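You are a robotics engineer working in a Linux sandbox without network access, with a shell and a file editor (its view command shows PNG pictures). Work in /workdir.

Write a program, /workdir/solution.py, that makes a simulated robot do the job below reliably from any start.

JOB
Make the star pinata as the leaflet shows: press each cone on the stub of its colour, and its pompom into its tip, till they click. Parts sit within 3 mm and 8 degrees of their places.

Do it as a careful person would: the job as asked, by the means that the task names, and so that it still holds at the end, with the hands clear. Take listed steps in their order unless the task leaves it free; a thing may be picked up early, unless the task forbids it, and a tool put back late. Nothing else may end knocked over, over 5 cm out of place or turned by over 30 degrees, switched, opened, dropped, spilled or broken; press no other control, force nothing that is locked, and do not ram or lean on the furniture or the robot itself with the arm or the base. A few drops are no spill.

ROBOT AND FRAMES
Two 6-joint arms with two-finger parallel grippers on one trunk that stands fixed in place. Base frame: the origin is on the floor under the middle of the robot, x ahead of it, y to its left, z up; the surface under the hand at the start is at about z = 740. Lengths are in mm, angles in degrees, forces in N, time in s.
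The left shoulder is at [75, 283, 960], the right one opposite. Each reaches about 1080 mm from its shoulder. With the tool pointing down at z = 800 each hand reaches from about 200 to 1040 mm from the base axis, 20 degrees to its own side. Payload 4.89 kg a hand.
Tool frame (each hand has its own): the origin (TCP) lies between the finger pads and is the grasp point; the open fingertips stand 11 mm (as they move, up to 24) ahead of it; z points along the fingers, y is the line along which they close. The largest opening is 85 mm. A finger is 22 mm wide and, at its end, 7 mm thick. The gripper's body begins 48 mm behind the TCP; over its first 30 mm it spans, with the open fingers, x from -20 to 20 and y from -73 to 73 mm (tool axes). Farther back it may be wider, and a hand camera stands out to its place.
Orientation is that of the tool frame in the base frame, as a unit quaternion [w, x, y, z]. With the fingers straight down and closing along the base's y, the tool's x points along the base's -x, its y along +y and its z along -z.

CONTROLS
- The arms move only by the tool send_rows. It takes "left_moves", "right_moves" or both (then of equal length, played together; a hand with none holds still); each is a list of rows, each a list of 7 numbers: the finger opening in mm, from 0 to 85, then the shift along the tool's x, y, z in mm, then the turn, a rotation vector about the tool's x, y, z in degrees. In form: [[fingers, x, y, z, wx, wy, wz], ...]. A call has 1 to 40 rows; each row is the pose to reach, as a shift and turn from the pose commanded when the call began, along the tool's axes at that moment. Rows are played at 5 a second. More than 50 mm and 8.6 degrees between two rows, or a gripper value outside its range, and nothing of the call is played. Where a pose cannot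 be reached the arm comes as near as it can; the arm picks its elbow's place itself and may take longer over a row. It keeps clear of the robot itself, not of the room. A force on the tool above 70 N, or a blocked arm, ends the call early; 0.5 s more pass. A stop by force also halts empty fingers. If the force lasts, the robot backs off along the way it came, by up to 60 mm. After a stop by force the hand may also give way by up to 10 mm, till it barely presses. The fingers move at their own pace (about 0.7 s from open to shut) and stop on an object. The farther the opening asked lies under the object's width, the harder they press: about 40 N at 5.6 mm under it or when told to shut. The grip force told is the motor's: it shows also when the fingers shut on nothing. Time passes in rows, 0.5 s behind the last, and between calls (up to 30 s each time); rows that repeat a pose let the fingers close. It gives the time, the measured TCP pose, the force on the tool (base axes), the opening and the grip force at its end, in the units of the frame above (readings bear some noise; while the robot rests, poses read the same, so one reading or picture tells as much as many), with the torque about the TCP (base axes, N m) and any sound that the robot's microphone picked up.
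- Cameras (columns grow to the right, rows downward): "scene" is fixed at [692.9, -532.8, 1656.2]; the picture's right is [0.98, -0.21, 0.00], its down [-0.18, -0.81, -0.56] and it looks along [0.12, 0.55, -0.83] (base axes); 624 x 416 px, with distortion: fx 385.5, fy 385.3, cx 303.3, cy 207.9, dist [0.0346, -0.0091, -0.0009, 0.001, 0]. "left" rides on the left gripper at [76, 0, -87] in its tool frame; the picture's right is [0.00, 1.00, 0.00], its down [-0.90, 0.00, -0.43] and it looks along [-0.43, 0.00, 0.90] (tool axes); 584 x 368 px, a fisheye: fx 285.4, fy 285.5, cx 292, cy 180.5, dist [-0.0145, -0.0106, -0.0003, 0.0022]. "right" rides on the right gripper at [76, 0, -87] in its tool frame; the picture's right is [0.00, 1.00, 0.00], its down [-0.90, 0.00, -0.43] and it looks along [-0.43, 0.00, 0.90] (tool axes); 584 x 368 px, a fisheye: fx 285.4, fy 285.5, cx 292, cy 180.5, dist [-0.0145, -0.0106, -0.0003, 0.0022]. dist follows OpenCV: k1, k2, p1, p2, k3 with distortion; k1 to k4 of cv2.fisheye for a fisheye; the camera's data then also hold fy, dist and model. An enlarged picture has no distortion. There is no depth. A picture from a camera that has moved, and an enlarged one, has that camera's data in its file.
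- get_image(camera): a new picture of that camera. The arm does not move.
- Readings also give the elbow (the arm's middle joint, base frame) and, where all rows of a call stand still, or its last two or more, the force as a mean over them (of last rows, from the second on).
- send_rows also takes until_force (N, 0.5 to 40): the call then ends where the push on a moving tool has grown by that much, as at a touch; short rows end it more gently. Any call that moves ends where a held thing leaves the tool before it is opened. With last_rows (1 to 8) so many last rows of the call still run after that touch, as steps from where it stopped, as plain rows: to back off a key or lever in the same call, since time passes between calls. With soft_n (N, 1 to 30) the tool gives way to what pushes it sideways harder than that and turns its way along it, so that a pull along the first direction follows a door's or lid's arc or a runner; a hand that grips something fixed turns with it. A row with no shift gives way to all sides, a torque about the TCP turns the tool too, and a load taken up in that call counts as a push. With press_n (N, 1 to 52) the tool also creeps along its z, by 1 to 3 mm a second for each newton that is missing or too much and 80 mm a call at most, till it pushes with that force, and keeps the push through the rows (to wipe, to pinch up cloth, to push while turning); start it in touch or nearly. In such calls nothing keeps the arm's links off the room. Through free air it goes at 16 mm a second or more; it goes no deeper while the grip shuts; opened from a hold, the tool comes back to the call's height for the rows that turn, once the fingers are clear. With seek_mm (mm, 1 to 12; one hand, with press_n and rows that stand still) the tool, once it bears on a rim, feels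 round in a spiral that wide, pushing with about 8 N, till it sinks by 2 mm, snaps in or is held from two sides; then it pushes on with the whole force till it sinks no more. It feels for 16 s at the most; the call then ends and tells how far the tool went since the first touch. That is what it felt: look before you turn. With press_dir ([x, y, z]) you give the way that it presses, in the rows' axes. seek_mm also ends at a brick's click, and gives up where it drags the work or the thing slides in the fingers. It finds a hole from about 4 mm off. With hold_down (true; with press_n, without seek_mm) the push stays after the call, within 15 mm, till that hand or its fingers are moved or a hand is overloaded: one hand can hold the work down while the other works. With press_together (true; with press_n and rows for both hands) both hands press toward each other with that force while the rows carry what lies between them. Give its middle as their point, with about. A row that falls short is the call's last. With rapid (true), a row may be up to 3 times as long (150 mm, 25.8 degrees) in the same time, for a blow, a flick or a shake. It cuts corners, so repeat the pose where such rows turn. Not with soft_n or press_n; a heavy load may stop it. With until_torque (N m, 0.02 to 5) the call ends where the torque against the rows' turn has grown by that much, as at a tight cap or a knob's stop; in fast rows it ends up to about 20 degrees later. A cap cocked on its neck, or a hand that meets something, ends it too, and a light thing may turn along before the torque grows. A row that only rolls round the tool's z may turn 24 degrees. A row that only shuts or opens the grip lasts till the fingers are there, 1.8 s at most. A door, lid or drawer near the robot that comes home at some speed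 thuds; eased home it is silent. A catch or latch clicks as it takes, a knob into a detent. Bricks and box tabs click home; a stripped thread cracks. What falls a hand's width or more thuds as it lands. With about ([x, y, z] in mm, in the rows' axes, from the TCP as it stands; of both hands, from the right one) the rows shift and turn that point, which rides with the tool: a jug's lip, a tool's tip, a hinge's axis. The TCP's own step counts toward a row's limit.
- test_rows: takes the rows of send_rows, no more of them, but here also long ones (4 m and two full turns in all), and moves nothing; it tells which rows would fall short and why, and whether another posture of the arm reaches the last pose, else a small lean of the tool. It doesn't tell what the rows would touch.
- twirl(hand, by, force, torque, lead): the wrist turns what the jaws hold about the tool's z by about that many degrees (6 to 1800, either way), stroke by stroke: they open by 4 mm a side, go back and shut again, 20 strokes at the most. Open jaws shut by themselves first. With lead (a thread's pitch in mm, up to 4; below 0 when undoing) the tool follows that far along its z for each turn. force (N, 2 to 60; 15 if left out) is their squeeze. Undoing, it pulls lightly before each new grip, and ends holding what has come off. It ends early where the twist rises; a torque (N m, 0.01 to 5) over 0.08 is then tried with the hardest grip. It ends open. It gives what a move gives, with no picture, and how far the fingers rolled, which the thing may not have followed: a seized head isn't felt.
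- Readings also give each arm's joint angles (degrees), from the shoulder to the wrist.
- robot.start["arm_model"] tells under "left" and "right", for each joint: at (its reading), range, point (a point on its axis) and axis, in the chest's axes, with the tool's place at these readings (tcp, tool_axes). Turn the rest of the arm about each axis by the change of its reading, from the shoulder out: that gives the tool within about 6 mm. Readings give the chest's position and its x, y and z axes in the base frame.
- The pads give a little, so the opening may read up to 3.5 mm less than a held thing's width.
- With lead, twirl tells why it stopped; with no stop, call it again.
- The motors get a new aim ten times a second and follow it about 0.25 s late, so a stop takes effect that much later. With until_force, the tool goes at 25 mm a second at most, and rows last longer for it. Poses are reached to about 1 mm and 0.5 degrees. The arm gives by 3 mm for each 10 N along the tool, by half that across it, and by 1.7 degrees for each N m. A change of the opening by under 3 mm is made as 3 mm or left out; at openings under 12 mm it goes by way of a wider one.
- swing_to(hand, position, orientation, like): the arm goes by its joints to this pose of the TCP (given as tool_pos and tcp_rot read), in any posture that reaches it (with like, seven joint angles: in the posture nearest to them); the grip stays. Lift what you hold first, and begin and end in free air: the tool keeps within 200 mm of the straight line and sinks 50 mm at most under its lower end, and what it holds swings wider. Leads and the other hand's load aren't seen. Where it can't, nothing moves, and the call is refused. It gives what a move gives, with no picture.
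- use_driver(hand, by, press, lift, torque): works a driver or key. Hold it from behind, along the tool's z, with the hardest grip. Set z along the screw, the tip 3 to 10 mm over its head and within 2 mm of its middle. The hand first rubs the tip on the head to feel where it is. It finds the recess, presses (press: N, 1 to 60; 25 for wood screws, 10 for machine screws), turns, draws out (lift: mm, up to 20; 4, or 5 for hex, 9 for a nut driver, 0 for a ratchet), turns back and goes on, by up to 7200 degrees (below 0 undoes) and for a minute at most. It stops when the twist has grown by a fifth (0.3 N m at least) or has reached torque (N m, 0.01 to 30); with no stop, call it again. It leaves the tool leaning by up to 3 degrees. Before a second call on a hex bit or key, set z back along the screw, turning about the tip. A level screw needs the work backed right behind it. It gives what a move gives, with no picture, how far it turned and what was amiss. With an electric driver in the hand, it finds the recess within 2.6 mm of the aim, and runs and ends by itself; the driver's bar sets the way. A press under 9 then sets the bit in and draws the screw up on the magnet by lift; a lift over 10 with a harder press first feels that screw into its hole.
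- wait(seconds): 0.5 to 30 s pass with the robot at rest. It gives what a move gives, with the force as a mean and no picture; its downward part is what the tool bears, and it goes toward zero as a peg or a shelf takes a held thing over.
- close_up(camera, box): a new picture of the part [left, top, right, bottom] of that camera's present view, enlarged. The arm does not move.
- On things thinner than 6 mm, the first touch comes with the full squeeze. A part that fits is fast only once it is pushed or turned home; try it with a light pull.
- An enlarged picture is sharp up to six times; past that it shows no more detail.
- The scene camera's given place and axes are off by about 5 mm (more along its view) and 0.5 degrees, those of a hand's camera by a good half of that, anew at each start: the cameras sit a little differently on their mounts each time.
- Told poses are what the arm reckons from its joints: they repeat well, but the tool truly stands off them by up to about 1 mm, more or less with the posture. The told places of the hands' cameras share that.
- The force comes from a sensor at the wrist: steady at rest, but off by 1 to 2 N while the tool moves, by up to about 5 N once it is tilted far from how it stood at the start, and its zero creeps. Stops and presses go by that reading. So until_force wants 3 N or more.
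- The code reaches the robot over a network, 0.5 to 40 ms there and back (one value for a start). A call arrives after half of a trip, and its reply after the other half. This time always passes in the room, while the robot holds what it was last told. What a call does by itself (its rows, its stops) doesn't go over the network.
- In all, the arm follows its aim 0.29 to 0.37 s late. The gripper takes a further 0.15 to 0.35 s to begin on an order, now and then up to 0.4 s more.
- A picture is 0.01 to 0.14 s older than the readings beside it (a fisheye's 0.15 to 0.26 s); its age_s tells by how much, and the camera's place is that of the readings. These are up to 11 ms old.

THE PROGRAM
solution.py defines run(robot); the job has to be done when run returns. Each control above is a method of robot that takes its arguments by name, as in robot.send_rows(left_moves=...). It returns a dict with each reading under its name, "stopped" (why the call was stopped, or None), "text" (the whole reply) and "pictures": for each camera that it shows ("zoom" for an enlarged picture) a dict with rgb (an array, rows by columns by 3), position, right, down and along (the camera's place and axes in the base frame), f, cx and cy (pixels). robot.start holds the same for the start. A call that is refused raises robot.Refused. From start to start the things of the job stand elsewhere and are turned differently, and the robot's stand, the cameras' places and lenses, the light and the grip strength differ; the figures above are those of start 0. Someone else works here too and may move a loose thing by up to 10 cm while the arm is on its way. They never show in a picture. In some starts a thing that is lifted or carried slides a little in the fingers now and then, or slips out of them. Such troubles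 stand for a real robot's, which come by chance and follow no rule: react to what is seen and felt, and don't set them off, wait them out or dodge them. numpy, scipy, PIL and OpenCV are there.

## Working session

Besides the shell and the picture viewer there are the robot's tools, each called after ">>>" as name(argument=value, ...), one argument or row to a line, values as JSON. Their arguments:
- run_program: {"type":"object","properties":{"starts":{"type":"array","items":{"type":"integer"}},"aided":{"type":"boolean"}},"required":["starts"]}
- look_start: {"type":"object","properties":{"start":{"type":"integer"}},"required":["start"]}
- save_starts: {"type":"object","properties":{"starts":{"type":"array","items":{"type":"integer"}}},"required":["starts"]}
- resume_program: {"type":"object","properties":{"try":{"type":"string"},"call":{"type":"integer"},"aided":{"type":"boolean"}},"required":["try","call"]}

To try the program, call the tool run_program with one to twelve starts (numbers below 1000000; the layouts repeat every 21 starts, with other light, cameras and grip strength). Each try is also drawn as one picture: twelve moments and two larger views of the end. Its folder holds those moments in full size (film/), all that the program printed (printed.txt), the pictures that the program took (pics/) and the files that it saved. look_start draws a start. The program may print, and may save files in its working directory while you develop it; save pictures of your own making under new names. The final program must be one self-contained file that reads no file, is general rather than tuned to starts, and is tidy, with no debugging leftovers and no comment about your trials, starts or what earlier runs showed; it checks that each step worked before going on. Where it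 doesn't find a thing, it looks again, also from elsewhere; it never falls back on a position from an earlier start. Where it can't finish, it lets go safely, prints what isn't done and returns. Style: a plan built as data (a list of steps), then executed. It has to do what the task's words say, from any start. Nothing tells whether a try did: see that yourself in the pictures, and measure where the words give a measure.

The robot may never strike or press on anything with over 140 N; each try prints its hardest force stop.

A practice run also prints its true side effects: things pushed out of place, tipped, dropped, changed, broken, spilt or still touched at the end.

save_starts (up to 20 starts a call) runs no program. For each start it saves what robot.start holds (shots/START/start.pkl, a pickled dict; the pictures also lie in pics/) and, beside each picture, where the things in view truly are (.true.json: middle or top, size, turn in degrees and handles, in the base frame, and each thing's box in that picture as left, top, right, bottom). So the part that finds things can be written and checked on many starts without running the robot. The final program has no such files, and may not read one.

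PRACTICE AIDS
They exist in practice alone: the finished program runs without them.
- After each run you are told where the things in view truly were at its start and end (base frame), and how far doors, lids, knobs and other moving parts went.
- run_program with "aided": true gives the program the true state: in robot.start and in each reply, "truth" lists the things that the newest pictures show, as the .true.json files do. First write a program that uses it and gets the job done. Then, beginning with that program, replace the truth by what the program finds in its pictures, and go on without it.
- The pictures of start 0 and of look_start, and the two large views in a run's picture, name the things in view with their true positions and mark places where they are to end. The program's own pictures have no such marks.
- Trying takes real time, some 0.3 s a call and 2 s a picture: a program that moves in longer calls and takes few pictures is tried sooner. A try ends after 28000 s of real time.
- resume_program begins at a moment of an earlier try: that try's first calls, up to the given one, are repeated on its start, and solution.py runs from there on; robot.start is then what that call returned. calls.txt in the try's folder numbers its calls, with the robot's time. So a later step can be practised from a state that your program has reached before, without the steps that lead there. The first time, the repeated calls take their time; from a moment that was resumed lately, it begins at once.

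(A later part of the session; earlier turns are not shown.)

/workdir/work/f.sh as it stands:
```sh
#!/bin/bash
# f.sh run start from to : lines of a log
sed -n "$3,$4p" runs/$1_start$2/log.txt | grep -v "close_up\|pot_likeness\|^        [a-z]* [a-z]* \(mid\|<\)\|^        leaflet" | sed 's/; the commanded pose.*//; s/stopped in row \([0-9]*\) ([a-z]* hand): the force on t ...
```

>>> run_program(
  starts=[38,40,23,26,29,30,31,32,33,21,28,35],
  aided=true,
)

```text
start 38: the program ran to its end; ended at 124 s after 59 calls; force stops 0; side effects: none; picture: runs/033_start38/film.png
truly, at the start (base frame, mm): papered pinata pot middle [898.0, 178.0, 812.0], turned -47.0 degrees; yellow cone middle [760.0, 327.0, 763.0], turned -34.0 degrees; red cone middle [926.0, 526.0, 795.0], turned -90.0 degrees; blue cone middle [896.0, 431.0, 765.0], turned -36.0 degrees; orange cone middle [863.0, 274.0, 756.0], turned -63.0 degrees; green cone middle [760.0, 437.0, 765.0], turned 32.0 degrees; pink cone middle [844.0, 546.0, 765.0], turned -59.0 degrees; purple cone middle [847.0, 424.0, 765.0], turned 11.0 degrees; yellow pompom middle [785.0, -160.0, 768.0], turned -90.0 degrees; red pompom middle [758.0, -285.0, 750.0], turned 171.0 degrees; blue pompom middle [961.0, -162.0, 749.0], turned 58.0 degrees; orange pompom middle [785.0, -95.0, 768.0], turned -90.0 degrees; green pompom middle [902.0, -282.0, 750.0], turned 75.0 degrees; pink pompom middle [732.0, -169.0, 749.0], turned -158.0 degrees; purple pompom middle [738.0, -232.0, 755.0], turned -150.0 degrees
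truly, at the end (base frame, mm): papered pinata pot middle [898.0, 178.0, 812.0], turned -47.0 degrees; yellow cone middle [760.0, 327.0, 763.0], turned -34.0 degrees; red cone middle [926.0, 526.0, 795.0], turned -90.0 degrees; blue cone middle [896.0, 431.0, 765.0], turned -36.0 degrees; orange cone middle [863.0, 274.0, 756.0], turned -63.0 degrees; green cone middle [760.0, 437.0, 765.0], turned 32.0 degrees; pink cone middle [844.0, 546.0, 765.0], turned -59.0 degrees; purple cone middle [847.0, 424.0, 765.0], turned 11.0 degrees; yellow pompom middle [785.0, -160.0, 768.0], turned -90.0 degrees; red pompom middle [758.0, -285.0, 750.0], turned 171.0 degrees; blue pompom middle [961.0, -162.0, 749.0], turned 58.0 degrees; orange pompom middle [785.0, -95.0, 768.0], turned -90.0 degrees; green pompom middle [902.0, -282.0, 750.0], turned 75.0 degrees; pink pompom middle [732.0, -169.0, 749.0], turned -158.0 degrees; purple pompom middle [738.0, -232.0, 755.0], turned -150.0 degrees; cone board middle [850.0, 450.0, 744.0], turned -90.0 degrees
station cone: the pot is out of reach
station cone: the pot is out of reach
station cone: the pot is out of reach
station cone: the pot is out of reach
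station cone: the pot is out of reach
LEFT [('station', 'cone'), ('fit', 'cone', 'orange'), ('fit', 'cone', 'blue'), ('fit', 'cone', 'green'), ('fit', 'cone', 'red'), ('fit', 'cone', 'purple'), ('fit', 'cone', 'pink'), ('fit', 'cone', 'yellow'), ('station', 'pompom'), ('fit', 'pompom', 'orange'), ('fit', 'pompom', 'blue'), ('fit', 'pompom', 'red'), ('fit', 'pompom', 'purple'), ('fit', 'pompom', 'pink'), ('fit', 'pompom', 'green'), ('fit', 'pompom', 'yellow'), ('inspect',)]

start 40: the program ran to its end; ended at 174 s after 85 calls; force stops 0; side effects: none; picture: runs/033_start40/film.png
truly, at the start (base frame, mm): papered pinata pot middle [856.0, 57.0, 812.0], turned 0.0 degrees; yellow cone middle [701.0, 195.0, 756.0], turned -118.0 degrees; red cone middle [729.0, 310.0, 763.0], turned -89.0 degrees; blue cone middle [808.0, 302.0, 765.0], turned -18.0 degrees; orange cone middle [893.0, 201.0, 766.0], turned -160.0 degrees; green cone middle [783.0, 394.0, 795.0], turned -94.0 degrees; pink cone middle [902.0, 509.0, 756.0], turned -39.0 degrees; purple cone middle [925.0, 297.0, 765.0], turned -64.0 degrees; yellow pompom middle [966.0, -363.0, 749.0], turned 102.0 degrees; red pompom middle [715.0, -250.0, 750.0], turned -4.0 degrees; blue pompom middle [915.0, -245.0, 768.0], turned -90.0 degrees; orange pompom middle [785.0, -245.0, 768.0], turned -90.0 degrees; green pompom middle [750.0, -425.0, 750.0], turned 105.0 degrees; pink pompom middle [902.0, -424.0, 749.0], turned 127.0 degrees; purple pompom middle [814.0, -425.0, 753.0], turned 103.0 degrees; pompom board middle [850.0, -310.0, 751.0], turned -90.0 degrees
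truly, at the end (base frame, mm): papered pinata pot middle [856.0, 57.0, 812.0], turned 0.0 degrees; yellow cone middle [701.0, 195.0, 756.0], turned -118.0 degrees; red cone middle [729.0, 310.0, 763.0], turned -89.0 degrees; blue cone middle [808.0, 302.0, 765.0], turned -18.0 degrees; orange cone middle [893.0, 201.0, 766.0], turned -160.0 degrees; green cone middle [783.0, 394.0, 795.0], turned -94.0 degrees; pink cone middle [902.0, 509.0, 756.0], turned -39.0 degrees; purple cone middle [925.0, 297.0, 765.0], turned -64.0 degrees; yellow pompom middle [966.0, -363.0, 749.0], turned 102.0 degrees; red pompom middle [715.0, -250.0, 750.0], turned -4.0 degrees; blue pompom middle [915.0, -245.0, 768.0], turned -90.0 degrees; orange pompom middle [785.0, -245.0, 768.0], turned -90.0 degrees; green pompom middle [750.0, -425.0, 750.0], turned 105.0 degrees; pink pompom middle [902.0, -424.0, 749.0], turned 127.0 degrees; purple pompom middle [814.0, -425.0, 753.0], turned 103.0 degrees; pompom board middle [850.0, -310.0, 751.0], turned -90.0 degrees
calibrate: the views of the pot do not agree
station cone: the pot is out of reach
station cone: the pot is out of reach
station cone: the pot is out of reach
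station cone: the pot is out of reach
station cone: the pot is out of reach
LEFT [('station', 'cone'), ('fit', 'cone', 'orange'), ('fit', 'cone', 'blue'), ('fit', 'cone', 'green'), ('fit', 'cone', 'red'), ('fit', 'cone', 'purple'), ('fit', 'cone', 'pink'), ('fit', 'cone', 'yellow'), ('station', 'pompom'), ('fit', 'pompom', 'orange'), ('fit', 'pompom', 'blue'), ('fit', 'pompom', 'red'), ('fit', 'pompom', 'purple'), ('fit', 'pompom', 'pink'), ('fit', 'pompom', 'green'), ('fit', 'pompom', 'yellow'), ('inspect',)]

start 23: the program ran to its end; ended at 1225 s after 585 calls; force stops 0; side effects: none; picture: runs/033_start23/film.png
truly, at the start (base frame, mm): papered pinata pot middle [795.0, 81.0, 812.0], turned 57.0 degrees; yellow cone middle [833.0, 194.0, 756.0], turned -57.0 degrees; red cone middle [956.0, 498.0, 756.0], turned -30.0 degrees; blue cone middle [772.0, 353.0, 765.0], turned 28.0 degrees; orange cone middle [894.0, 150.0, 756.0], turned -92.0 degrees; green cone middle [687.0, 412.0, 763.0], turned -76.0 degrees; pink cone middle [785.0, 462.0, 767.0], turned -25.0 degrees; purple cone middle [857.0, 360.0, 765.0], turned 106.0 degrees; yellow pompom middle [669.0, -391.0, 750.0], turned 172.0 degrees; red pompom middle [800.0, -195.0, 768.0], turned -90.0 degrees; blue pompom middle [865.0, -195.0, 768.0], turned -90.0 degrees; orange pompom middle [692.0, -226.0, 749.0], turned -118.0 degrees; green pompom middle [754.0, -393.0, 750.0], turned -25.0 degrees; pink pompom middle [818.0, -401.0, 749.0], turned -42.0 degrees; purple pompom middle [909.0, -342.0, 750.0], turned 92.0 degrees; pompom board middle [800.0, -260.0, 751.0], turned -90.0 degrees
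truly, at the end (base frame, mm): papered pinata pot middle [753.0, 48.0, 812.0], turned 79.0 degrees; yellow cone middle [753.0, 48.0, 934.0], turned 155.0 degrees; red cone middle [771.0, 141.0, 874.0], turned -120.0 degrees; blue cone middle [682.0, 110.0, 874.0], turned -137.0 degrees; orange cone middle [664.0, 17.0, 874.0], turned -72.0 degrees; green cone middle [735.0, -45.0, 874.0], turned -7.0 degrees; pink cone middle [824.0, -14.0, 874.0], turned 52.0 degrees; purple cone middle [842.0, 79.0, 874.0], turned 110.0 degrees; yellow pompom middle [753.0, 48.0, 987.0], turned -113.0 degrees; red pompom middle [780.0, 187.0, 897.0], turned 46.0 degrees; blue pompom middle [646.0, 141.0, 897.0], turned 42.0 degrees; orange pompom middle [619.0, 1.0, 897.0], turned -28.0 degrees; green pompom middle [726.0, -91.0, 897.0], turned 75.0 degrees; pink pompom middle [861.0, -45.0, 897.0], turned 110.0 degrees; purple pompom middle [887.0, 95.0, 897.0], turned -140.0 degrees
LEFT []

start 26: the program ran to its end; ended at 722 s after 347 calls; force stops 0; side effects: none; picture: runs/033_start26/film.png
truly, at the start (base frame, mm): papered pinata pot middle [811.0, -17.0, 812.0], turned 175.0 degrees; yellow cone middle [731.0, 129.0, 762.0], turned 29.0 degrees; red cone middle [984.0, 365.0, 756.0], turned -161.0 degrees; blue cone middle [792.0, 278.0, 765.0], turned -166.0 degrees; orange cone middle [694.0, 244.0, 765.0], turned -54.0 degrees; green cone middle [795.0, 157.0, 765.0], turned -47.0 degrees; pink cone middle [765.0, 349.0, 765.0], turned -63.0 degrees; purple cone middle [872.0, 290.0, 765.0], turned -114.0 degrees; yellow pompom middle [678.0, -303.0, 750.0], turned 110.0 degrees; red pompom middle [800.0, -295.0, 768.0], turned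 -90.0 degrees; blue pompom middle [677.0, -372.0, 750.0], turned -119.0 degrees; orange pompom middle [735.0, -295.0, 768.0], turned -90.0 degrees; green pompom middle [886.0, -490.0, 750.0], turned -173.0 degrees; pink pompom middle [726.0, -523.0, 750.0], turned 56.0 degrees; purple pompom middle [798.0, -492.0, 750.0], turned -160.0 degrees; pompom board middle [800.0, -360.0, 751.0], turned -90.0 degrees
truly, at the end (base frame, mm): papered pinata pot middle [740.0, -87.0, 812.0], turned -140.0 degrees; yellow cone middle [759.0, 457.0, 756.0], turned 31.0 degrees; red cone middle [668.0, -147.0, 874.0], turned 62.0 degrees; blue cone middle [756.0, -180.0, 874.0], turned 16.0 degrees; orange cone middle [829.0, -120.0, 874.0], turned 73.0 degrees; green cone middle [813.0, -27.0, 874.0], turned 134.0 degrees; pink cone middle [724.0, 6.0, 874.0], turned -167.0 degrees; purple cone middle [652.0, -54.0, 874.0], turned -103.0 degrees; yellow pompom middle [678.0, -303.0, 750.0], turned 110.0 degrees; red pompom middle [800.0, -295.0, 768.0], turned -90.0 degrees; blue pompom middle [677.0, -372.0, 750.0], turned -119.0 degrees; orange pompom middle [735.0, -295.0, 768.0], turned -90.0 degrees; green pompom middle [886.0, -490.0, 750.0], turned -173.0 degrees; pink pompom middle [726.0, -523.0, 750.0], turned 56.0 degrees; purple pompom middle [798.0, -492.0, 750.0], turned -160.0 degrees
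fit cone yellow: the left hand was stopped on its way
fit cone yellow: the left hand was stopped on its way
fit cone yellow: the left hand was stopped on its way
fit cone yellow: the left hand was stopped on its way
fit cone yellow: the left hand finds no clear way
LEFT [('fit', 'cone', 'yellow'), ('station', 'pompom'), ('fit', 'pompom', 'orange'), ('fit', 'pompom', 'blue'), ('fit', 'pompom', 'red'), ('fit', 'pompom', 'purple'), ('fit', 'pompom', 'pink'), ('fit', 'pompom', 'green'), ('fit', 'pompom', 'yellow'), ('inspect',)]

start 29: the program ran to its end; ended at 1196 s after 589 calls; force stops 0; side effects: none; picture: runs/033_start29/film.png
truly, at the start (base frame, mm): papered pinata pot middle [802.0, 116.0, 812.0], turned -170.0 degrees; yellow cone middle [830.0, 451.0, 765.0], turned -49.0 degrees; red cone middle [880.0, 530.0, 765.0], turned 35.0 degrees; blue cone middle [724.0, 450.0, 795.0], turned -90.0 degrees; orange cone middle [652.0, 290.0, 756.0], turned 177.0 degrees; green cone middle [689.0, 555.0, 765.0], turned -77.0 degrees; pink cone middle [760.0, 590.0, 763.0], turned 130.0 degrees; purple cone middle [876.0, 374.0, 795.0], turned -90.0 degrees; yellow pompom middle [865.0, -295.0, 750.0], turned -137.0 degrees; red pompom middle [800.0, -95.0, 768.0], turned -90.0 degrees; blue pompom middle [721.0, -270.0, 749.0], turned -166.0 degrees; orange pompom middle [735.0, -95.0, 768.0], turned -90.0 degrees; green pompom middle [682.0, -217.0, 750.0], turned -60.0 degrees; pink pompom middle [795.0, -288.0, 749.0], turned 113.0 degrees; purple pompom middle [676.0, -152.0, 750.0], turned 91.0 degrees; pompom board middle [800.0, -160.0, 751.0], turned -90.0 degrees
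truly, at the end (base frame, mm): papered pinata pot middle [734.0, 83.0, 812.0], turned 79.0 degrees; yellow cone middle [734.0, 83.0, 934.0], turned -175.0 degrees; red cone middle [752.0, 176.0, 874.0], turned 175.0 degrees; blue cone middle [663.0, 145.0, 874.0], turned 57.0 degrees; orange cone middle [645.0, 52.0, 874.0], turned -63.0 degrees; green cone middle [717.0, -9.0, 874.0], turned 1.0 degrees; pink cone middle [806.0, 22.0, 874.0], turned -144.0 degrees; purple cone middle [823.0, 115.0, 874.0], turned -54.0 degrees; yellow pompom middle [734.0, 83.0, 987.0], turned -113.0 degrees; red pompom middle [761.0, 223.0, 897.0], turned -18.0 degrees; blue pompom middle [627.0, 176.0, 897.0], turned 4.0 degrees; orange pompom middle [600.0, 36.0, 897.0], turned 72.0 degrees; green pompom middle [708.0, -56.0, 897.0], turned 59.0 degrees; pink pompom middle [842.0, -9.0, 897.0], turned 149.0 degrees; purple pompom middle [868.0, 130.0, 897.0], turned -150.0 degrees
LEFT []

start 30: the program ran to its end; ended at 1242 s after 582 calls; force stops 0; side effects: none; picture: runs/033_start30/film.png
truly, at the start (base frame, mm): papered pinata pot middle [761.0, -122.0, 812.0], turned -130.0 degrees; yellow cone middle [849.0, 248.0, 765.0], turned -89.0 degrees; red cone middle [782.0, 259.0, 765.0], turned 179.0 degrees; blue cone middle [700.0, 237.0, 764.0], turned -111.0 degrees; orange cone middle [765.0, 130.0, 764.0], turned -25.0 degrees; green cone middle [720.0, 373.0, 762.0], turned 166.0 degrees; pink cone middle [779.0, 358.0, 764.0], turned -14.0 degrees; purple cone middle [890.0, 348.0, 765.0], turned 105.0 degrees; yellow pompom middle [872.0, -485.0, 750.0], turned -30.0 degrees; red pompom middle [800.0, -295.0, 768.0], turned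 -90.0 degrees; blue pompom middle [865.0, -295.0, 768.0], turned -90.0 degrees; orange pompom middle [672.0, -467.0, 750.0], turned -147.0 degrees; green pompom middle [678.0, -327.0, 749.0], turned -119.0 degrees; pink pompom middle [800.0, -425.0, 768.0], turned -90.0 degrees; purple pompom middle [748.0, -486.0, 750.0], turned 16.0 degrees; pompom board middle [800.0, -360.0, 751.0], turned -90.0 degrees
truly, at the end (base frame, mm): papered pinata pot middle [755.0, -41.0, 812.0], turned 79.0 degrees; yellow cone middle [755.0, -41.0, 934.0], turned -118.0 degrees; red cone middle [773.0, 51.0, 874.0], turned 174.0 degrees; blue cone middle [684.0, 21.0, 874.0], turned -135.0 degrees; orange cone middle [666.0, -72.0, 874.0], turned -76.0 degrees; green cone middle [737.0, -134.0, 874.0], turned -2.0 degrees; pink cone middle [826.0, -103.0, 874.0], turned 40.0 degrees; purple cone middle [844.0, -11.0, 874.0], turned 112.0 degrees; yellow pompom middle [755.0, -41.0, 987.0], turned -103.0 degrees; red pompom middle [782.0, 98.0, 897.0], turned -35.0 degrees; blue pompom middle [648.0, 52.0, 897.0], turned 27.0 degrees; orange pompom middle [621.0, -87.0, 897.0], turned 23.0 degrees; green pompom middle [728.0, -180.0, 897.0], turned 64.0 degrees; pink pompom middle [862.0, -135.0, 897.0], turned -144.0 degrees; purple pompom middle [889.0, 5.0, 897.0], turned 178.0 degrees
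fit cone purple: the purple cone lies badly in the fingers
LEFT []

start 31: the program ran to its end; ended at 1339 s after 635 calls; force stops 0; side effects: none; picture: runs/033_start31/film.png
truly, at the start (base frame, mm): papered pinata pot middle [766.0, -54.0, 812.0], turned -9.0 degrees; yellow cone middle [708.0, 164.0, 761.0], turned 7.0 degrees; red cone middle [916.0, 362.0, 763.0], turned -135.0 degrees; blue cone middle [776.0, 299.0, 765.0], turned -49.0 degrees; orange cone middle [709.0, 398.0, 765.0], turned 67.0 degrees; green cone middle [890.0, 281.0, 765.0], turned 23.0 degrees; pink cone middle [804.0, 392.0, 765.0], turned 82.0 degrees; purple cone middle [876.0, 224.0, 795.0], turned -90.0 degrees; yellow pompom middle [668.0, -320.0, 749.0], turned 147.0 degrees; red pompom middle [800.0, -245.0, 768.0], turned -90.0 degrees; blue pompom middle [755.0, -426.0, 755.0], turned -104.0 degrees; orange pompom middle [735.0, -245.0, 768.0], turned -90.0 degrees; green pompom middle [672.0, -274.0, 749.0], turned -158.0 degrees; pink pompom middle [694.0, -378.0, 750.0], turned 107.0 degrees; purple pompom middle [840.0, -420.0, 750.0], turned -5.0 degrees
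truly, at the end (base frame, mm): papered pinata pot middle [751.0, 15.0, 812.0], turned 79.0 degrees; yellow cone middle [751.0, 15.0, 934.0], turned 31.0 degrees; red cone middle [769.0, 107.0, 874.0], turned 168.0 degrees; blue cone middle [680.0, 76.0, 874.0], turned -127.0 degrees; orange cone middle [662.0, -16.0, 874.0], turned -61.0 degrees; green cone middle [734.0, -78.0, 874.0], turned -16.0 degrees; pink cone middle [823.0, -47.0, 874.0], turned 53.0 degrees; purple cone middle [840.0, 46.0, 874.0], turned -49.0 degrees; yellow pompom middle [751.0, 15.0, 987.0], turned -105.0 degrees; red pompom middle [778.0, 154.0, 897.0], turned -33.0 degrees; blue pompom middle [644.0, 107.0, 897.0], turned -75.0 degrees; orange pompom middle [617.0, -32.0, 897.0], turned 92.0 degrees; green pompom middle [725.0, -125.0, 897.0], turned 74.0 degrees; pink pompom middle [859.0, -78.0, 897.0], turned 169.0 degrees; purple pompom middle [885.0, 62.0, 897.0], turned 173.0 degrees
fit pompom blue: the blue pompom lies badly in the fingers
fit pompom purple: the fingers did not get round the purple pompom
LEFT []

start 32: the program ran to its end; ended at 1158 s after 563 calls; force stops 0; side effects: none; picture: runs/033_start32/film.png
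truly, at the start (base frame, mm): papered pinata pot middle [821.0, 149.0, 812.0], turned -132.0 degrees; yellow cone middle [856.0, 326.0, 765.0], turned 174.0 degrees; red cone middle [927.0, 499.0, 765.0], turned -55.0 degrees; blue cone middle [774.0, 400.0, 795.0], turned -90.0 degrees; orange cone middle [1014.0, 248.0, 756.0], turned -169.0 degrees; green cone middle [774.0, 476.0, 795.0], turned -90.0 degrees; pink cone middle [851.0, 425.0, 765.0], turned 129.0 degrees; purple cone middle [932.0, 411.0, 765.0], turned 18.0 degrees; yellow pompom middle [732.0, -306.0, 750.0], turned 105.0 degrees; red pompom middle [930.0, -328.0, 749.0], turned -79.0 degrees; blue pompom middle [720.0, -142.0, 750.0], turned 127.0 degrees; orange pompom middle [716.0, -236.0, 750.0], turned -151.0 degrees; green pompom middle [854.0, -347.0, 749.0], turned -65.0 degrees; pink pompom middle [850.0, -275.0, 768.0], turned -90.0 degrees; purple pompom middle [915.0, -275.0, 768.0], turned -90.0 degrees
truly, at the end (base frame, mm): papered pinata pot middle [740.0, 101.0, 812.0], turned 80.0 degrees; yellow cone middle [740.0, 101.0, 934.0], turned -172.0 degrees; red cone middle [757.0, 194.0, 874.0], turned -180.0 degrees; blue cone middle [668.0, 162.0, 874.0], turned 58.0 degrees; orange cone middle [652.0, 69.0, 874.0], turned -77.0 degrees; green cone middle [724.0, 8.0, 874.0], turned -174.0 degrees; pink cone middle [812.0, 40.0, 874.0], turned 52.0 degrees; purple cone middle [829.0, 133.0, 874.0], turned 113.0 degrees; yellow pompom middle [740.0, 101.0, 987.0], turned -117.0 degrees; red pompom middle [766.0, 241.0, 897.0], turned -75.0 degrees; blue pompom middle [632.0, 193.0, 897.0], turned -48.0 degrees; orange pompom middle [607.0, 53.0, 897.0], turned 9.0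 degrees; green pompom middle [715.0, -38.0, 897.0], turned 48.0 degrees; pink pompom middle [849.0, 9.0, 897.0], turned -43.0 degrees; purple pompom middle [874.0, 149.0, 897.0], turned -93.0 degrees
LEFT []

start 33: the program ran to its end; ended at 1158 s after 569 calls; force stops 0; side effects: none; picture: runs/033_start33/film.png
truly, at the start (base frame, mm): papered pinata pot middle [801.0, 31.0, 812.0], turned -100.0 degrees; yellow cone middle [765.0, 287.0, 762.0], turned -136.0 degrees; red cone middle [905.0, 472.0, 765.0], turned -30.0 degrees; blue cone middle [734.0, 443.0, 765.0], turned 72.0 degrees; orange cone middle [840.0, 351.0, 765.0], turned 70.0 degrees; green cone middle [660.0, 603.0, 756.0], turned -33.0 degrees; pink cone middle [800.0, 493.0, 795.0], turned -80.0 degrees; purple cone middle [830.0, 271.0, 761.0], turned 41.0 degrees; yellow pompom middle [946.0, -129.0, 750.0], turned -152.0 degrees; red pompom middle [843.0, -341.0, 750.0], turned 70.0 degrees; blue pompom middle [865.0, -145.0, 768.0], turned -90.0 degrees; orange pompom middle [695.0, -156.0, 750.0], turned 63.0 degrees; green pompom middle [667.0, -230.0, 749.0], turned -176.0 degrees; pink pompom middle [909.0, -308.0, 749.0], turned 44.0 degrees; purple pompom middle [654.0, -335.0, 750.0], turned 94.0 degrees
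truly, at the end (base frame, mm): papered pinata pot middle [744.0, 78.0, 812.0], turned 77.0 degrees; yellow cone middle [744.0, 78.0, 934.0], turned -163.0 degrees; red cone middle [765.0, 170.0, 874.0], turned 172.0 degrees; blue cone middle [675.0, 142.0, 874.0], turned -126.0 degrees; orange cone middle [655.0, 50.0, 874.0], turned -66.0 degrees; green cone middle [724.0, -14.0, 874.0], turned -27.0 degrees; pink cone middle [814.0, 15.0, 874.0], turned -115.0 degrees; purple cone middle [834.0, 107.0, 874.0], turned -62.0 degrees; yellow pompom middle [744.0, 78.0, 987.0], turned -109.0 degrees; red pompom middle [775.0, 217.0, 897.0], turned -116.0 degrees; blue pompom middle [640.0, 174.0, 897.0], turned 25.0 degrees; orange pompom middle [609.0, 36.0, 897.0], turned -29.0 degrees; green pompom middle [714.0, -60.0, 897.0], turned 98.0 degrees; pink pompom middle [849.0, -18.0, 897.0], turned 125.0 degrees; purple pompom middle [880.0, 121.0, 897.0], turned -171.0 degrees
LEFT []

start 21: the program ran to its end; ended at 1227 s after 624 calls; force stops 0; side effects: none; picture: runs/033_start21/film.png
truly, at the start (base frame, mm): papered pinata pot middle [779.0, 22.0, 812.0], turned -39.0 degrees; yellow cone middle [700.0, 303.0, 767.0], turned -158.0 degrees; red cone middle [880.0, 481.0, 795.0], turned -92.0 degrees; blue cone middle [721.0, 384.0, 765.0], turned 13.0 degrees; orange cone middle [809.0, 313.0, 765.0], turned -113.0 degrees; green cone middle [692.0, 510.0, 765.0], turned 97.0 degrees; pink cone middle [787.0, 380.0, 765.0], turned 2.0 degrees; purple cone middle [870.0, 407.0, 765.0], turned -115.0 degrees; yellow pompom middle [735.0, -210.0, 768.0], turned -90.0 degrees; red pompom middle [800.0, -145.0, 768.0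], turned -90.0 degrees; blue pompom middle [865.0, -145.0, 768.0], turned -90.0 degrees; orange pompom middle [683.0, -166.0, 749.0], turned 69.0 degrees; green pompom middle [758.0, -338.0, 750.0], turned -19.0 degrees; pink pompom middle [670.0, -310.0, 750.0], turned -125.0 degrees; purple pompom middle [911.0, -279.0, 749.0], turned 60.0 degrees; pompom board middle [800.0, -210.0, 751.0], turned -90.0 degrees
truly, at the end (base frame, mm): papered pinata pot middle [743.0, 98.0, 812.0], turned 75.0 degrees; yellow cone middle [743.0, 98.0, 934.0], turned -163.0 degrees; red cone middle [768.0, 189.0, 874.0], turned -1.0 degrees; blue cone middle [677.0, 165.0, 874.0], turned -133.0 degrees; orange cone middle [652.0, 74.0, 874.0], turned -69.0 degrees; green cone middle [718.0, 7.0, 874.0], turned -7.0 degrees; pink cone middle [809.0, 31.0, 874.0], turned 50.0 degrees; purple cone middle [834.0, 121.0, 874.0], turned 110.0 degrees; yellow pompom middle [743.0, 98.0, 987.0], turned 98.0 degrees; red pompom middle [781.0, 235.0, 897.0], turned 141.0 degrees; blue pompom middle [643.0, 199.0, 897.0], turned 147.0 degrees; orange pompom middle [605.0, 62.0, 897.0], turned 95.0 degrees; green pompom middle [705.0, -39.0, 897.0], turned 106.0 degrees; pink pompom middle [842.0, -3.0, 897.0], turned 150.0 degrees; purple pompom middle [880.0, 133.0, 897.0], turned -172.0 degrees
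fit pompom yellow: the yellow pompom does not line up
LEFT []

start 28: the program ran to its end; ended at 1208 s after 591 calls; force stops 0; side effects: none; picture: runs/033_start28/film.png
truly, at the start (base frame, mm): papered pinata pot middle [851.0, 112.0, 812.0], turned 164.0 degrees; yellow cone middle [726.0, 367.0, 795.0], turned -88.0 degrees; red cone middle [842.0, 436.0, 765.0], turned 37.0 degrees; blue cone middle [813.0, 524.0, 765.0], turned 149.0 degrees; orange cone middle [802.0, 370.0, 795.0], turned -88.0 degrees; green cone middle [681.0, 448.0, 763.0], turned 88.0 degrees; pink cone middle [891.0, 518.0, 765.0], turned 91.0 degrees; purple cone middle [883.0, 360.0, 765.0], turned 167.0 degrees; yellow pompom middle [676.0, -166.0, 750.0], turned 115.0 degrees; red pompom middle [800.0, -95.0, 768.0], turned -90.0 degrees; blue pompom middle [865.0, -95.0, 768.0], turned -90.0 degrees; orange pompom middle [878.0, -290.0, 750.0], turned -178.0 degrees; green pompom middle [735.0, -225.0, 768.0], turned -90.0 degrees; pink pompom middle [810.0, -282.0, 750.0], turned 109.0 degrees; purple pompom middle [712.0, -298.0, 749.0], turned -50.0 degrees; pompom board middle [800.0, -160.0, 751.0], turned -90.0 degrees
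truly, at the end (base frame, mm): papered pinata pot middle [708.0, 123.0, 812.0], turned 80.0 degrees; yellow cone middle [708.0, 123.0, 934.0], turned 93.0 degrees; red cone middle [725.0, 216.0, 874.0], turned 172.0 degrees; blue cone middle [636.0, 184.0, 874.0], turned -118.0 degrees; orange cone middle [620.0, 91.0, 874.0], turned 120.0 degrees; green cone middle [692.0, 31.0, 874.0], turned -6.0 degrees; pink cone middle [780.0, 62.0, 874.0], turned 47.0 degrees; purple cone middle [797.0, 155.0, 874.0], turned 115.0 degrees; yellow pompom middle [708.0, 123.0, 987.0], turned -125.0 degrees; red pompom middle [733.0, 263.0, 897.0], turned 139.0 degrees; blue pompom middle [600.0, 215.0, 897.0], turned 152.0 degrees; orange pompom middle [575.0, 75.0, 897.0], turned 12.0 degrees; green pompom middle [683.0, -16.0, 897.0], turned -90.0 degrees; pink pompom middle [817.0, 32.0, 897.0], turned 149.0 degrees; purple pompom middle [842.0, 171.0, 897.0], turned 175.0 degrees
fit cone orange: the orange cone is not where it was
LEFT []

start 35: the program ran to its end; ended at 1149 s after 571 calls; force stops 0; side effects: none; picture: runs/033_start35/film.png
truly, at the start (base frame, mm): papered pinata pot middle [793.0, 11.0, 812.0], turned 177.0 degrees; yellow cone middle [878.0, 327.0, 765.0], turned 38.0 degrees; red cone middle [708.0, 242.0, 767.0], turned -154.0 degrees; blue cone middle [723.0, 317.0, 765.0], turned -164.0 degrees; orange cone middle [884.0, 428.0, 765.0], turned -85.0 degrees; green cone middle [675.0, 461.0, 763.0], turned -111.0 degrees; pink cone middle [706.0, 388.0, 765.0], turned -110.0 degrees; purple cone middle [876.0, 274.0, 795.0], turned -90.0 degrees; yellow pompom middle [853.0, -388.0, 750.0], turned 158.0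 degrees; red pompom middle [800.0, -195.0, 768.0], turned -90.0 degrees; blue pompom middle [677.0, -312.0, 749.0], turned -108.0 degrees; orange pompom middle [684.0, -353.0, 749.0], turned 70.0 degrees; green pompom middle [735.0, -325.0, 768.0], turned -90.0 degrees; pink pompom middle [800.0, -325.0, 768.0], turned -90.0 degrees; purple pompom middle [908.0, -290.0, 749.0], turned -74.0 degrees; pompom board middle [800.0, -260.0, 751.0], turned -90.0 degrees
truly, at the end (base frame, mm): papered pinata pot middle [750.0, 68.0, 812.0], turned 79.0 degrees; yellow cone middle [750.0, 68.0, 934.0], turned -97.0 degrees; red cone middle [768.0, 160.0, 874.0], turned 171.0 degrees; blue cone middle [679.0, 130.0, 874.0], turned -129.0 degrees; orange cone middle [660.0, 38.0, 874.0], turned -68.0 degrees; green cone middle [731.0, -25.0, 874.0], turned -9.0 degrees; pink cone middle [820.0, 6.0, 874.0], turned 54.0 degrees; purple cone middle [839.0, 98.0, 874.0], turned -65.0 degrees; yellow pompom middle [750.0, 68.0, 987.0], turned -153.0 degrees; red pompom middle [777.0, 207.0, 897.0], turned -33.0 degrees; blue pompom middle [643.0, 161.0, 897.0], turned -49.0 degrees; orange pompom middle [615.0, 22.0, 897.0], turned 32.0 degrees; green pompom middle [722.0, -71.0, 897.0], turned -110.0 degrees; pink pompom middle [856.0, -26.0, 897.0], turned -132.0 degrees; purple pompom middle [884.0, 113.0, 897.0], turned -137.0 degrees
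LEFT []
```

```bash
cd /workdir; grep -n "====\|stopped\|BUG" runs/033_start26/log.txt | cut -c1-220 | sed -n 1,60p | grep -v "changed by as much"
```

```text
1:==== step 0 ('survey',) after call 0 wall 14:14:04
29:==== step 1 ('calibrate',) after call 8 wall 14:14:35
75:==== step 2 ('station', 'cone') after call 25 wall 14:15:34
98:==== step 3 ('fit', 'cone', 'orange') after call 35 wall 14:16:24
153:==== step 4 ('fit', 'cone', 'blue') after call 65 wall 14:18:13
217:==== step 5 ('fit', 'cone', 'green') after call 101 wall 14:20:14
285:==== step 6 ('fit', 'cone', 'red') after call 139 wall 14:22:39
351:==== step 7 ('fit', 'cone', 'purple') after call 177 wall 14:25:00
421:==== step 8 ('fit', 'cone', 'pink') after call 216 wall 14:27:06
491:==== step 9 ('fit', 'cone', 'yellow') after call 255 wall 14:29:37
510:    #266 t528 L 25 rows  -> [734.6 230.5 872.5] F[-0.2 -1.3  0.5] gap 40.3/0 of 40.4 stopped in row 11 (left hand): the held thing left the tool; the commanded pose is now the measured one
511:fit cone yellow: the left hand was stopped on its way
551:  #284 t568 L 38 rows  -> [718.1 120.3 976.6] F[-0.5  0.   0.5] gap 35.3/0 of 35.7 heard: thud stopped in row 6 (left hand): the held thing left the tool; the commanded pose is now the measured one
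552:fit cone yellow: the left hand was stopped on its way
592:  #302 t610 L 36 rows  -> [692.5 124.6 962.4] F[-0.1 -0.4  0.9] gap 35.7/0 of 35.4 heard: thud stopped in row 11 (left hand): the held thing left the tool; the commanded pose is now the measured one
593:fit cone yellow: the left hand was stopped on its way
633:  #320 t651 L 25 rows  -> [685.9 -32.8 985.3] F[1.2 2.6 1.4] gap 34.9/0 of 35.5 stopped in row 21 (left hand): the held thing left the tool; the commanded pose is now the measured one
634:fit cone yellow: the left hand was stopped on its way
```

```bash
cd /workdir; work/f.sh 033 38 1 90 | head -70; echo; work/f.sh 033 40 1 120 | head -70; grep -n "pot_likeness" runs/033_start40/log.txt | head -20
```

```text
==== step 0 ('survey',) after call 0 wall 14:13:08
survey
  #1 t2 R 8 rows  -> [ 500.1 -400.3 1099.8] F[0.2 0.2 0.1] gap 85.2/0 of 85.0
  #2 t5 L 11 rows  -> [ 730.4  129.8 1150.1] F[-0.6  0.2  0.2] gap 85.2/0 of 85.0
  #4 t8 L 11 rows  -> [ 728.9  400.5 1148.3] F[ 0.3 -0.4 -0.3] gap 85.2/0 of 85.0
  #6 t11 R 13 rows  -> [ 730.9 -130.6 1148.6] F[-0.3  0.1 -0.2] gap 85.2/0 of 85.0
  #8 t14 R 11 rows  -> [ 730.2 -399.9 1150.1] F[ 0.1 -0.5 -0.2] gap 85.2/0 of 85.0
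  = notice [898.9 177.2 829.3] yaw -46.4 [truth #9 [898. 178. 812.] tilt 0 yaw -47.0]
==== step 1 ('calibrate',) after call 9 wall 14:13:55
calibrate
  #10 t24 L 10 rows  -> [ 805.4  204.4 1066. ] F[ 0.8 -0.2  0.4] gap 80.4/0 of 80.0
  #12 t27 L 12 rows  -> [856.5 220.8 965.9] F[ 0.5 -0.8  0.2] gap 80.4/0 of 80.0
  #14 t30 L 12 rows  -> [839.1 194.6 943.1] F[ 1.9 -1.  -0.1] gap 80.4/0 of 80.0
  #16 t34 L 13 rows  -> [829.9 167.  991.9] F[ 0.7 -1.1  0. ] gap 80.4/0 of 80.0
  #18 t37 L 12 rows  -> [ 500.4  399.4 1102.5] F[-0.2 -0.2 -0.1] gap 80.4/0 of 80.0
  #19 t41 R 17 rows  -> [ 785.    98.  1044.9] F[-0.2 -0.1  0.7] gap 80.4/0 of 80.0
  #21 t44 R 11 rows  -> [844.8 137.7 961.9] F[-1.1 -0.2  0.8] gap 80.4/0 of 80.0
  #23 t47 R 11 rows  -> [847.6 141.2 942.3] F[-0.5  0.   0.6] gap 79.9/0 of 80.0
  #25 t50 R 13 rows  -> [836.5 130.4 987.5] F[ 0.3  0.8 -0.2] gap 80.4/0 of 80.0
  = notice [898.3 178.1 829.3] yaw -46.5 [truth #26 [898. 178. 812.] tilt 0 yaw -47.0]
= calibrate [-1.6 -0.1  1.   0.5  3.2  0.7] [ 1.4  0.4  5.1 -2.1 -2.2 -1. ] (8.4s)
==== step 2 ('station', 'cone') after call 26 wall 14:14:50
station cone
station cone: the pot is out of reach
recover
  #27 t62 R 18 rows  -> [ 499.  -398.6 1103.7] F[ 0.  -0.2  0. ] gap 80.4/0 of 80.0
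  survey
    #28 t65 L 13 rows  -> [ 729.4  129.6 1149.5] F[-0.5 -0.2 -0.3] gap 85.2/0 of 85.0
    #30 t68 L 11 rows  -> [ 728.9  400.5 1150.1] F[ 0.1 -0.3 -0.1] gap 85.2/0 of 85.0
    #32 t72 R 13 rows  -> [ 730.6 -130.2 1148.7] F[-0.6 -0.3 -0.4] gap 85.2/0 of 85.0
    #34 t74 R 11 rows  -> [ 730.8 -400.2 1150.8] F[ 0.  -0.2  0.6] gap 85.2/0 of 85.0
    = notice [898.5 178.1 829.3] yaw -46.6 [truth #35 [898. 178. 812.] tilt 0 yaw -47.0]

==== step 0 ('survey',) after call 0 wall 14:13:07
survey
  #1 t2 R 7 rows  -> [ 499.6 -400.2 1099.9] F[ 0.4  0.4 -0.2] gap 85.1/0 of 85.0
  #2 t5 L 10 rows  -> [ 730.   129.4 1149.7] F[-0.3  0.  -0.6] gap 85.1/0 of 85.0
  #4 t8 L 11 rows  -> [ 729.1  400.5 1151.2] F[-0.4 -0.9 -0.4] gap 85.1/0 of 85.0
  #6 t11 R 13 rows  -> [ 730.  -129.3 1149.3] F[ 0.1 -0.3  0. ] gap 85.1/0 of 85.0
  #8 t14 R 11 rows  -> [ 728.6 -400.1 1150.7] F[0.  0.4 0.1] gap 85.1/0 of 85.0
  = notice [854.5  53.9 829.3] yaw 0.2 [truth #9 [856.  57. 812.] tilt 0 yaw 0.0]
==== step 1 ('calibrate',) after call 9 wall 14:13:53
calibrate
  #10 t24 L 12 rows  -> [ 767.6   95.2 1066.8] F[ 0.1  0.2 -0.4] gap 80.3/0 of 80.0
  #12 t27 L 12 rows  -> [819.9 103.8 965.8] F[ 0.6 -0.1 -0.7] gap 80.3/0 of 80.0
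  #14 t30 L 12 rows  -> [797.8  80.2 943.7] F[ 0.3  1.1 -1.7] gap 80.3/0 of 80.0
  #16 t34 L 13 rows  -> [784.1  54.1 992.6] F[ 0.2  0.6 -1.9] gap 80.3/0 of 80.0
  #18 t37 L 13 rows  -> [ 501.2  400.2 1099.4] F[ 0.6 -0.1  0.4] gap 80.3/0 of 80.0
  #19 t41 R 14 rows  -> [ 770.4    4.3 1067.4] F[ 0.1 -0.4  0.3] gap 80.3/0 of 80.0
  #21 t44 R 12 rows  -> [825.4   0.9 964.2] F[-0.3  0.8 -0.5] gap 80.3/0 of 80.0
  #23 t47 R 12 rows  -> [800.7  23.  941.8] F[-0.2  0.8 -0.1] gap 80.3/0 of 80.0
  #25 t50 R 13 rows  -> [785.6  47.4 992.2] F[0.1 0.4 0.2] gap 80.3/0 of 80.0
calibrate: the views of the pot do not agree
recover
  #27 t56 R 15 rows  -> [ 500.8 -400.9 1098.9] F[ 0.4  0.4 -0.3] gap 80.3/0 of 80.0
  survey
    #28 t59 L 13 rows  -> [ 730.6  130.5 1148.7] F[-0.4 -0.2 -0.3] gap 85.1/0 of 85.0
    #30 t62 L 11 rows  -> [ 729.2  400.5 1149.1] F[-0.2  0.   0. ] gap 85.1/0 of 85.0
    #32 t66 R 13 rows  -> [ 728.7 -129.8 1149.9] F[0.3 0.  0.1] gap 85.1/0 of 85.0
    #34 t69 R 11 rows  -> [ 730.4 -399.9 1151. ] F[0.3 0.5 0.2] gap 85.1/0 of 85.0
    = notice [854.3  54.1 829.3] yaw 0.1 [truth #35 [856.  57. 812.] tilt 0 yaw 0.0]
calibrate
  #36 t77 L 12 rows  -> [ 765.8   95.  1066.5] F[ 0.   0.9 -0.9] gap 80.3/0 of 80.0
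  #38 t80 L 12 rows  -> [818.8 104.2 965.6] F[ 0.8  0.5 -0.1] gap 80.3/0 of 80.0
  #40 t83 L 12 rows  -> [798.3  80.6 943.5] F[-0.5  0.9 -1.9] gap 80.3/0 of 80.0
  #42 t86 L 13 rows  -> [784.3  53.9 992.8] F[-0.1  0.9 -1.6] gap 80.3/0 of 80.0
  #44 t90 L 13 rows  -> [ 501.6  401.1 1099.7] F[ 0.9 -0.2  0. ] gap 80.3/0 of 80.0
  #45 t94 R 14 rows  -> [ 769.8    4.7 1066.7] F[ 0.1 -0.1 -0.2] gap 80.3/0 of 80.0
  #47 t97 R 12 rows  -> [824.4   0.6 964.1] F[-0.6  0.6 -0.6] gap 80.3/0 of 80.0
  #49 t100 R 12 rows  -> [799.9  22.6 942.1] F[-0.2  0.8 -0.2] gap 80.3/0 of 80.0
  #51 t103 R 13 rows  -> [786.2  47.8 991.3] F[ 0.3  0.7 -0.1] gap 80.3/0 of 80.0
  = notice [856.4  57.8 829.3] yaw 0.3 [truth #52 [856.  57. 812.] tilt 0 yaw 0.0]
49:  = pot_likeness 0.97 (0.0s)
50:  = pot_likeness 0.90 (0.0s)
51:  = pot_likeness 0.97 (0.0s)
52:  = pot_likeness 0.88 (0.0s)
53:  = pot_likeness 0.95 (0.0s)
54:  = pot_likeness 0.95 (0.0s)
55:  = pot_likeness 0.94 (0.0s)
56:  = pot_likeness 0.95 (0.0s)
105:  = pot_likeness 0.96 (0.0s)
106:  = pot_likeness 0.89 (0.0s)
107:  = pot_likeness 0.97 (0.0s)
108:  = pot_likeness 0.89 (0.0s)
109:  = pot_likeness 0.95 (0.0s)
110:  = pot_likeness 0.95 (0.0s)
111:  = pot_likeness 0.94 (0.0s)
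112:  = pot_likeness 0.95 (0.0s)
```

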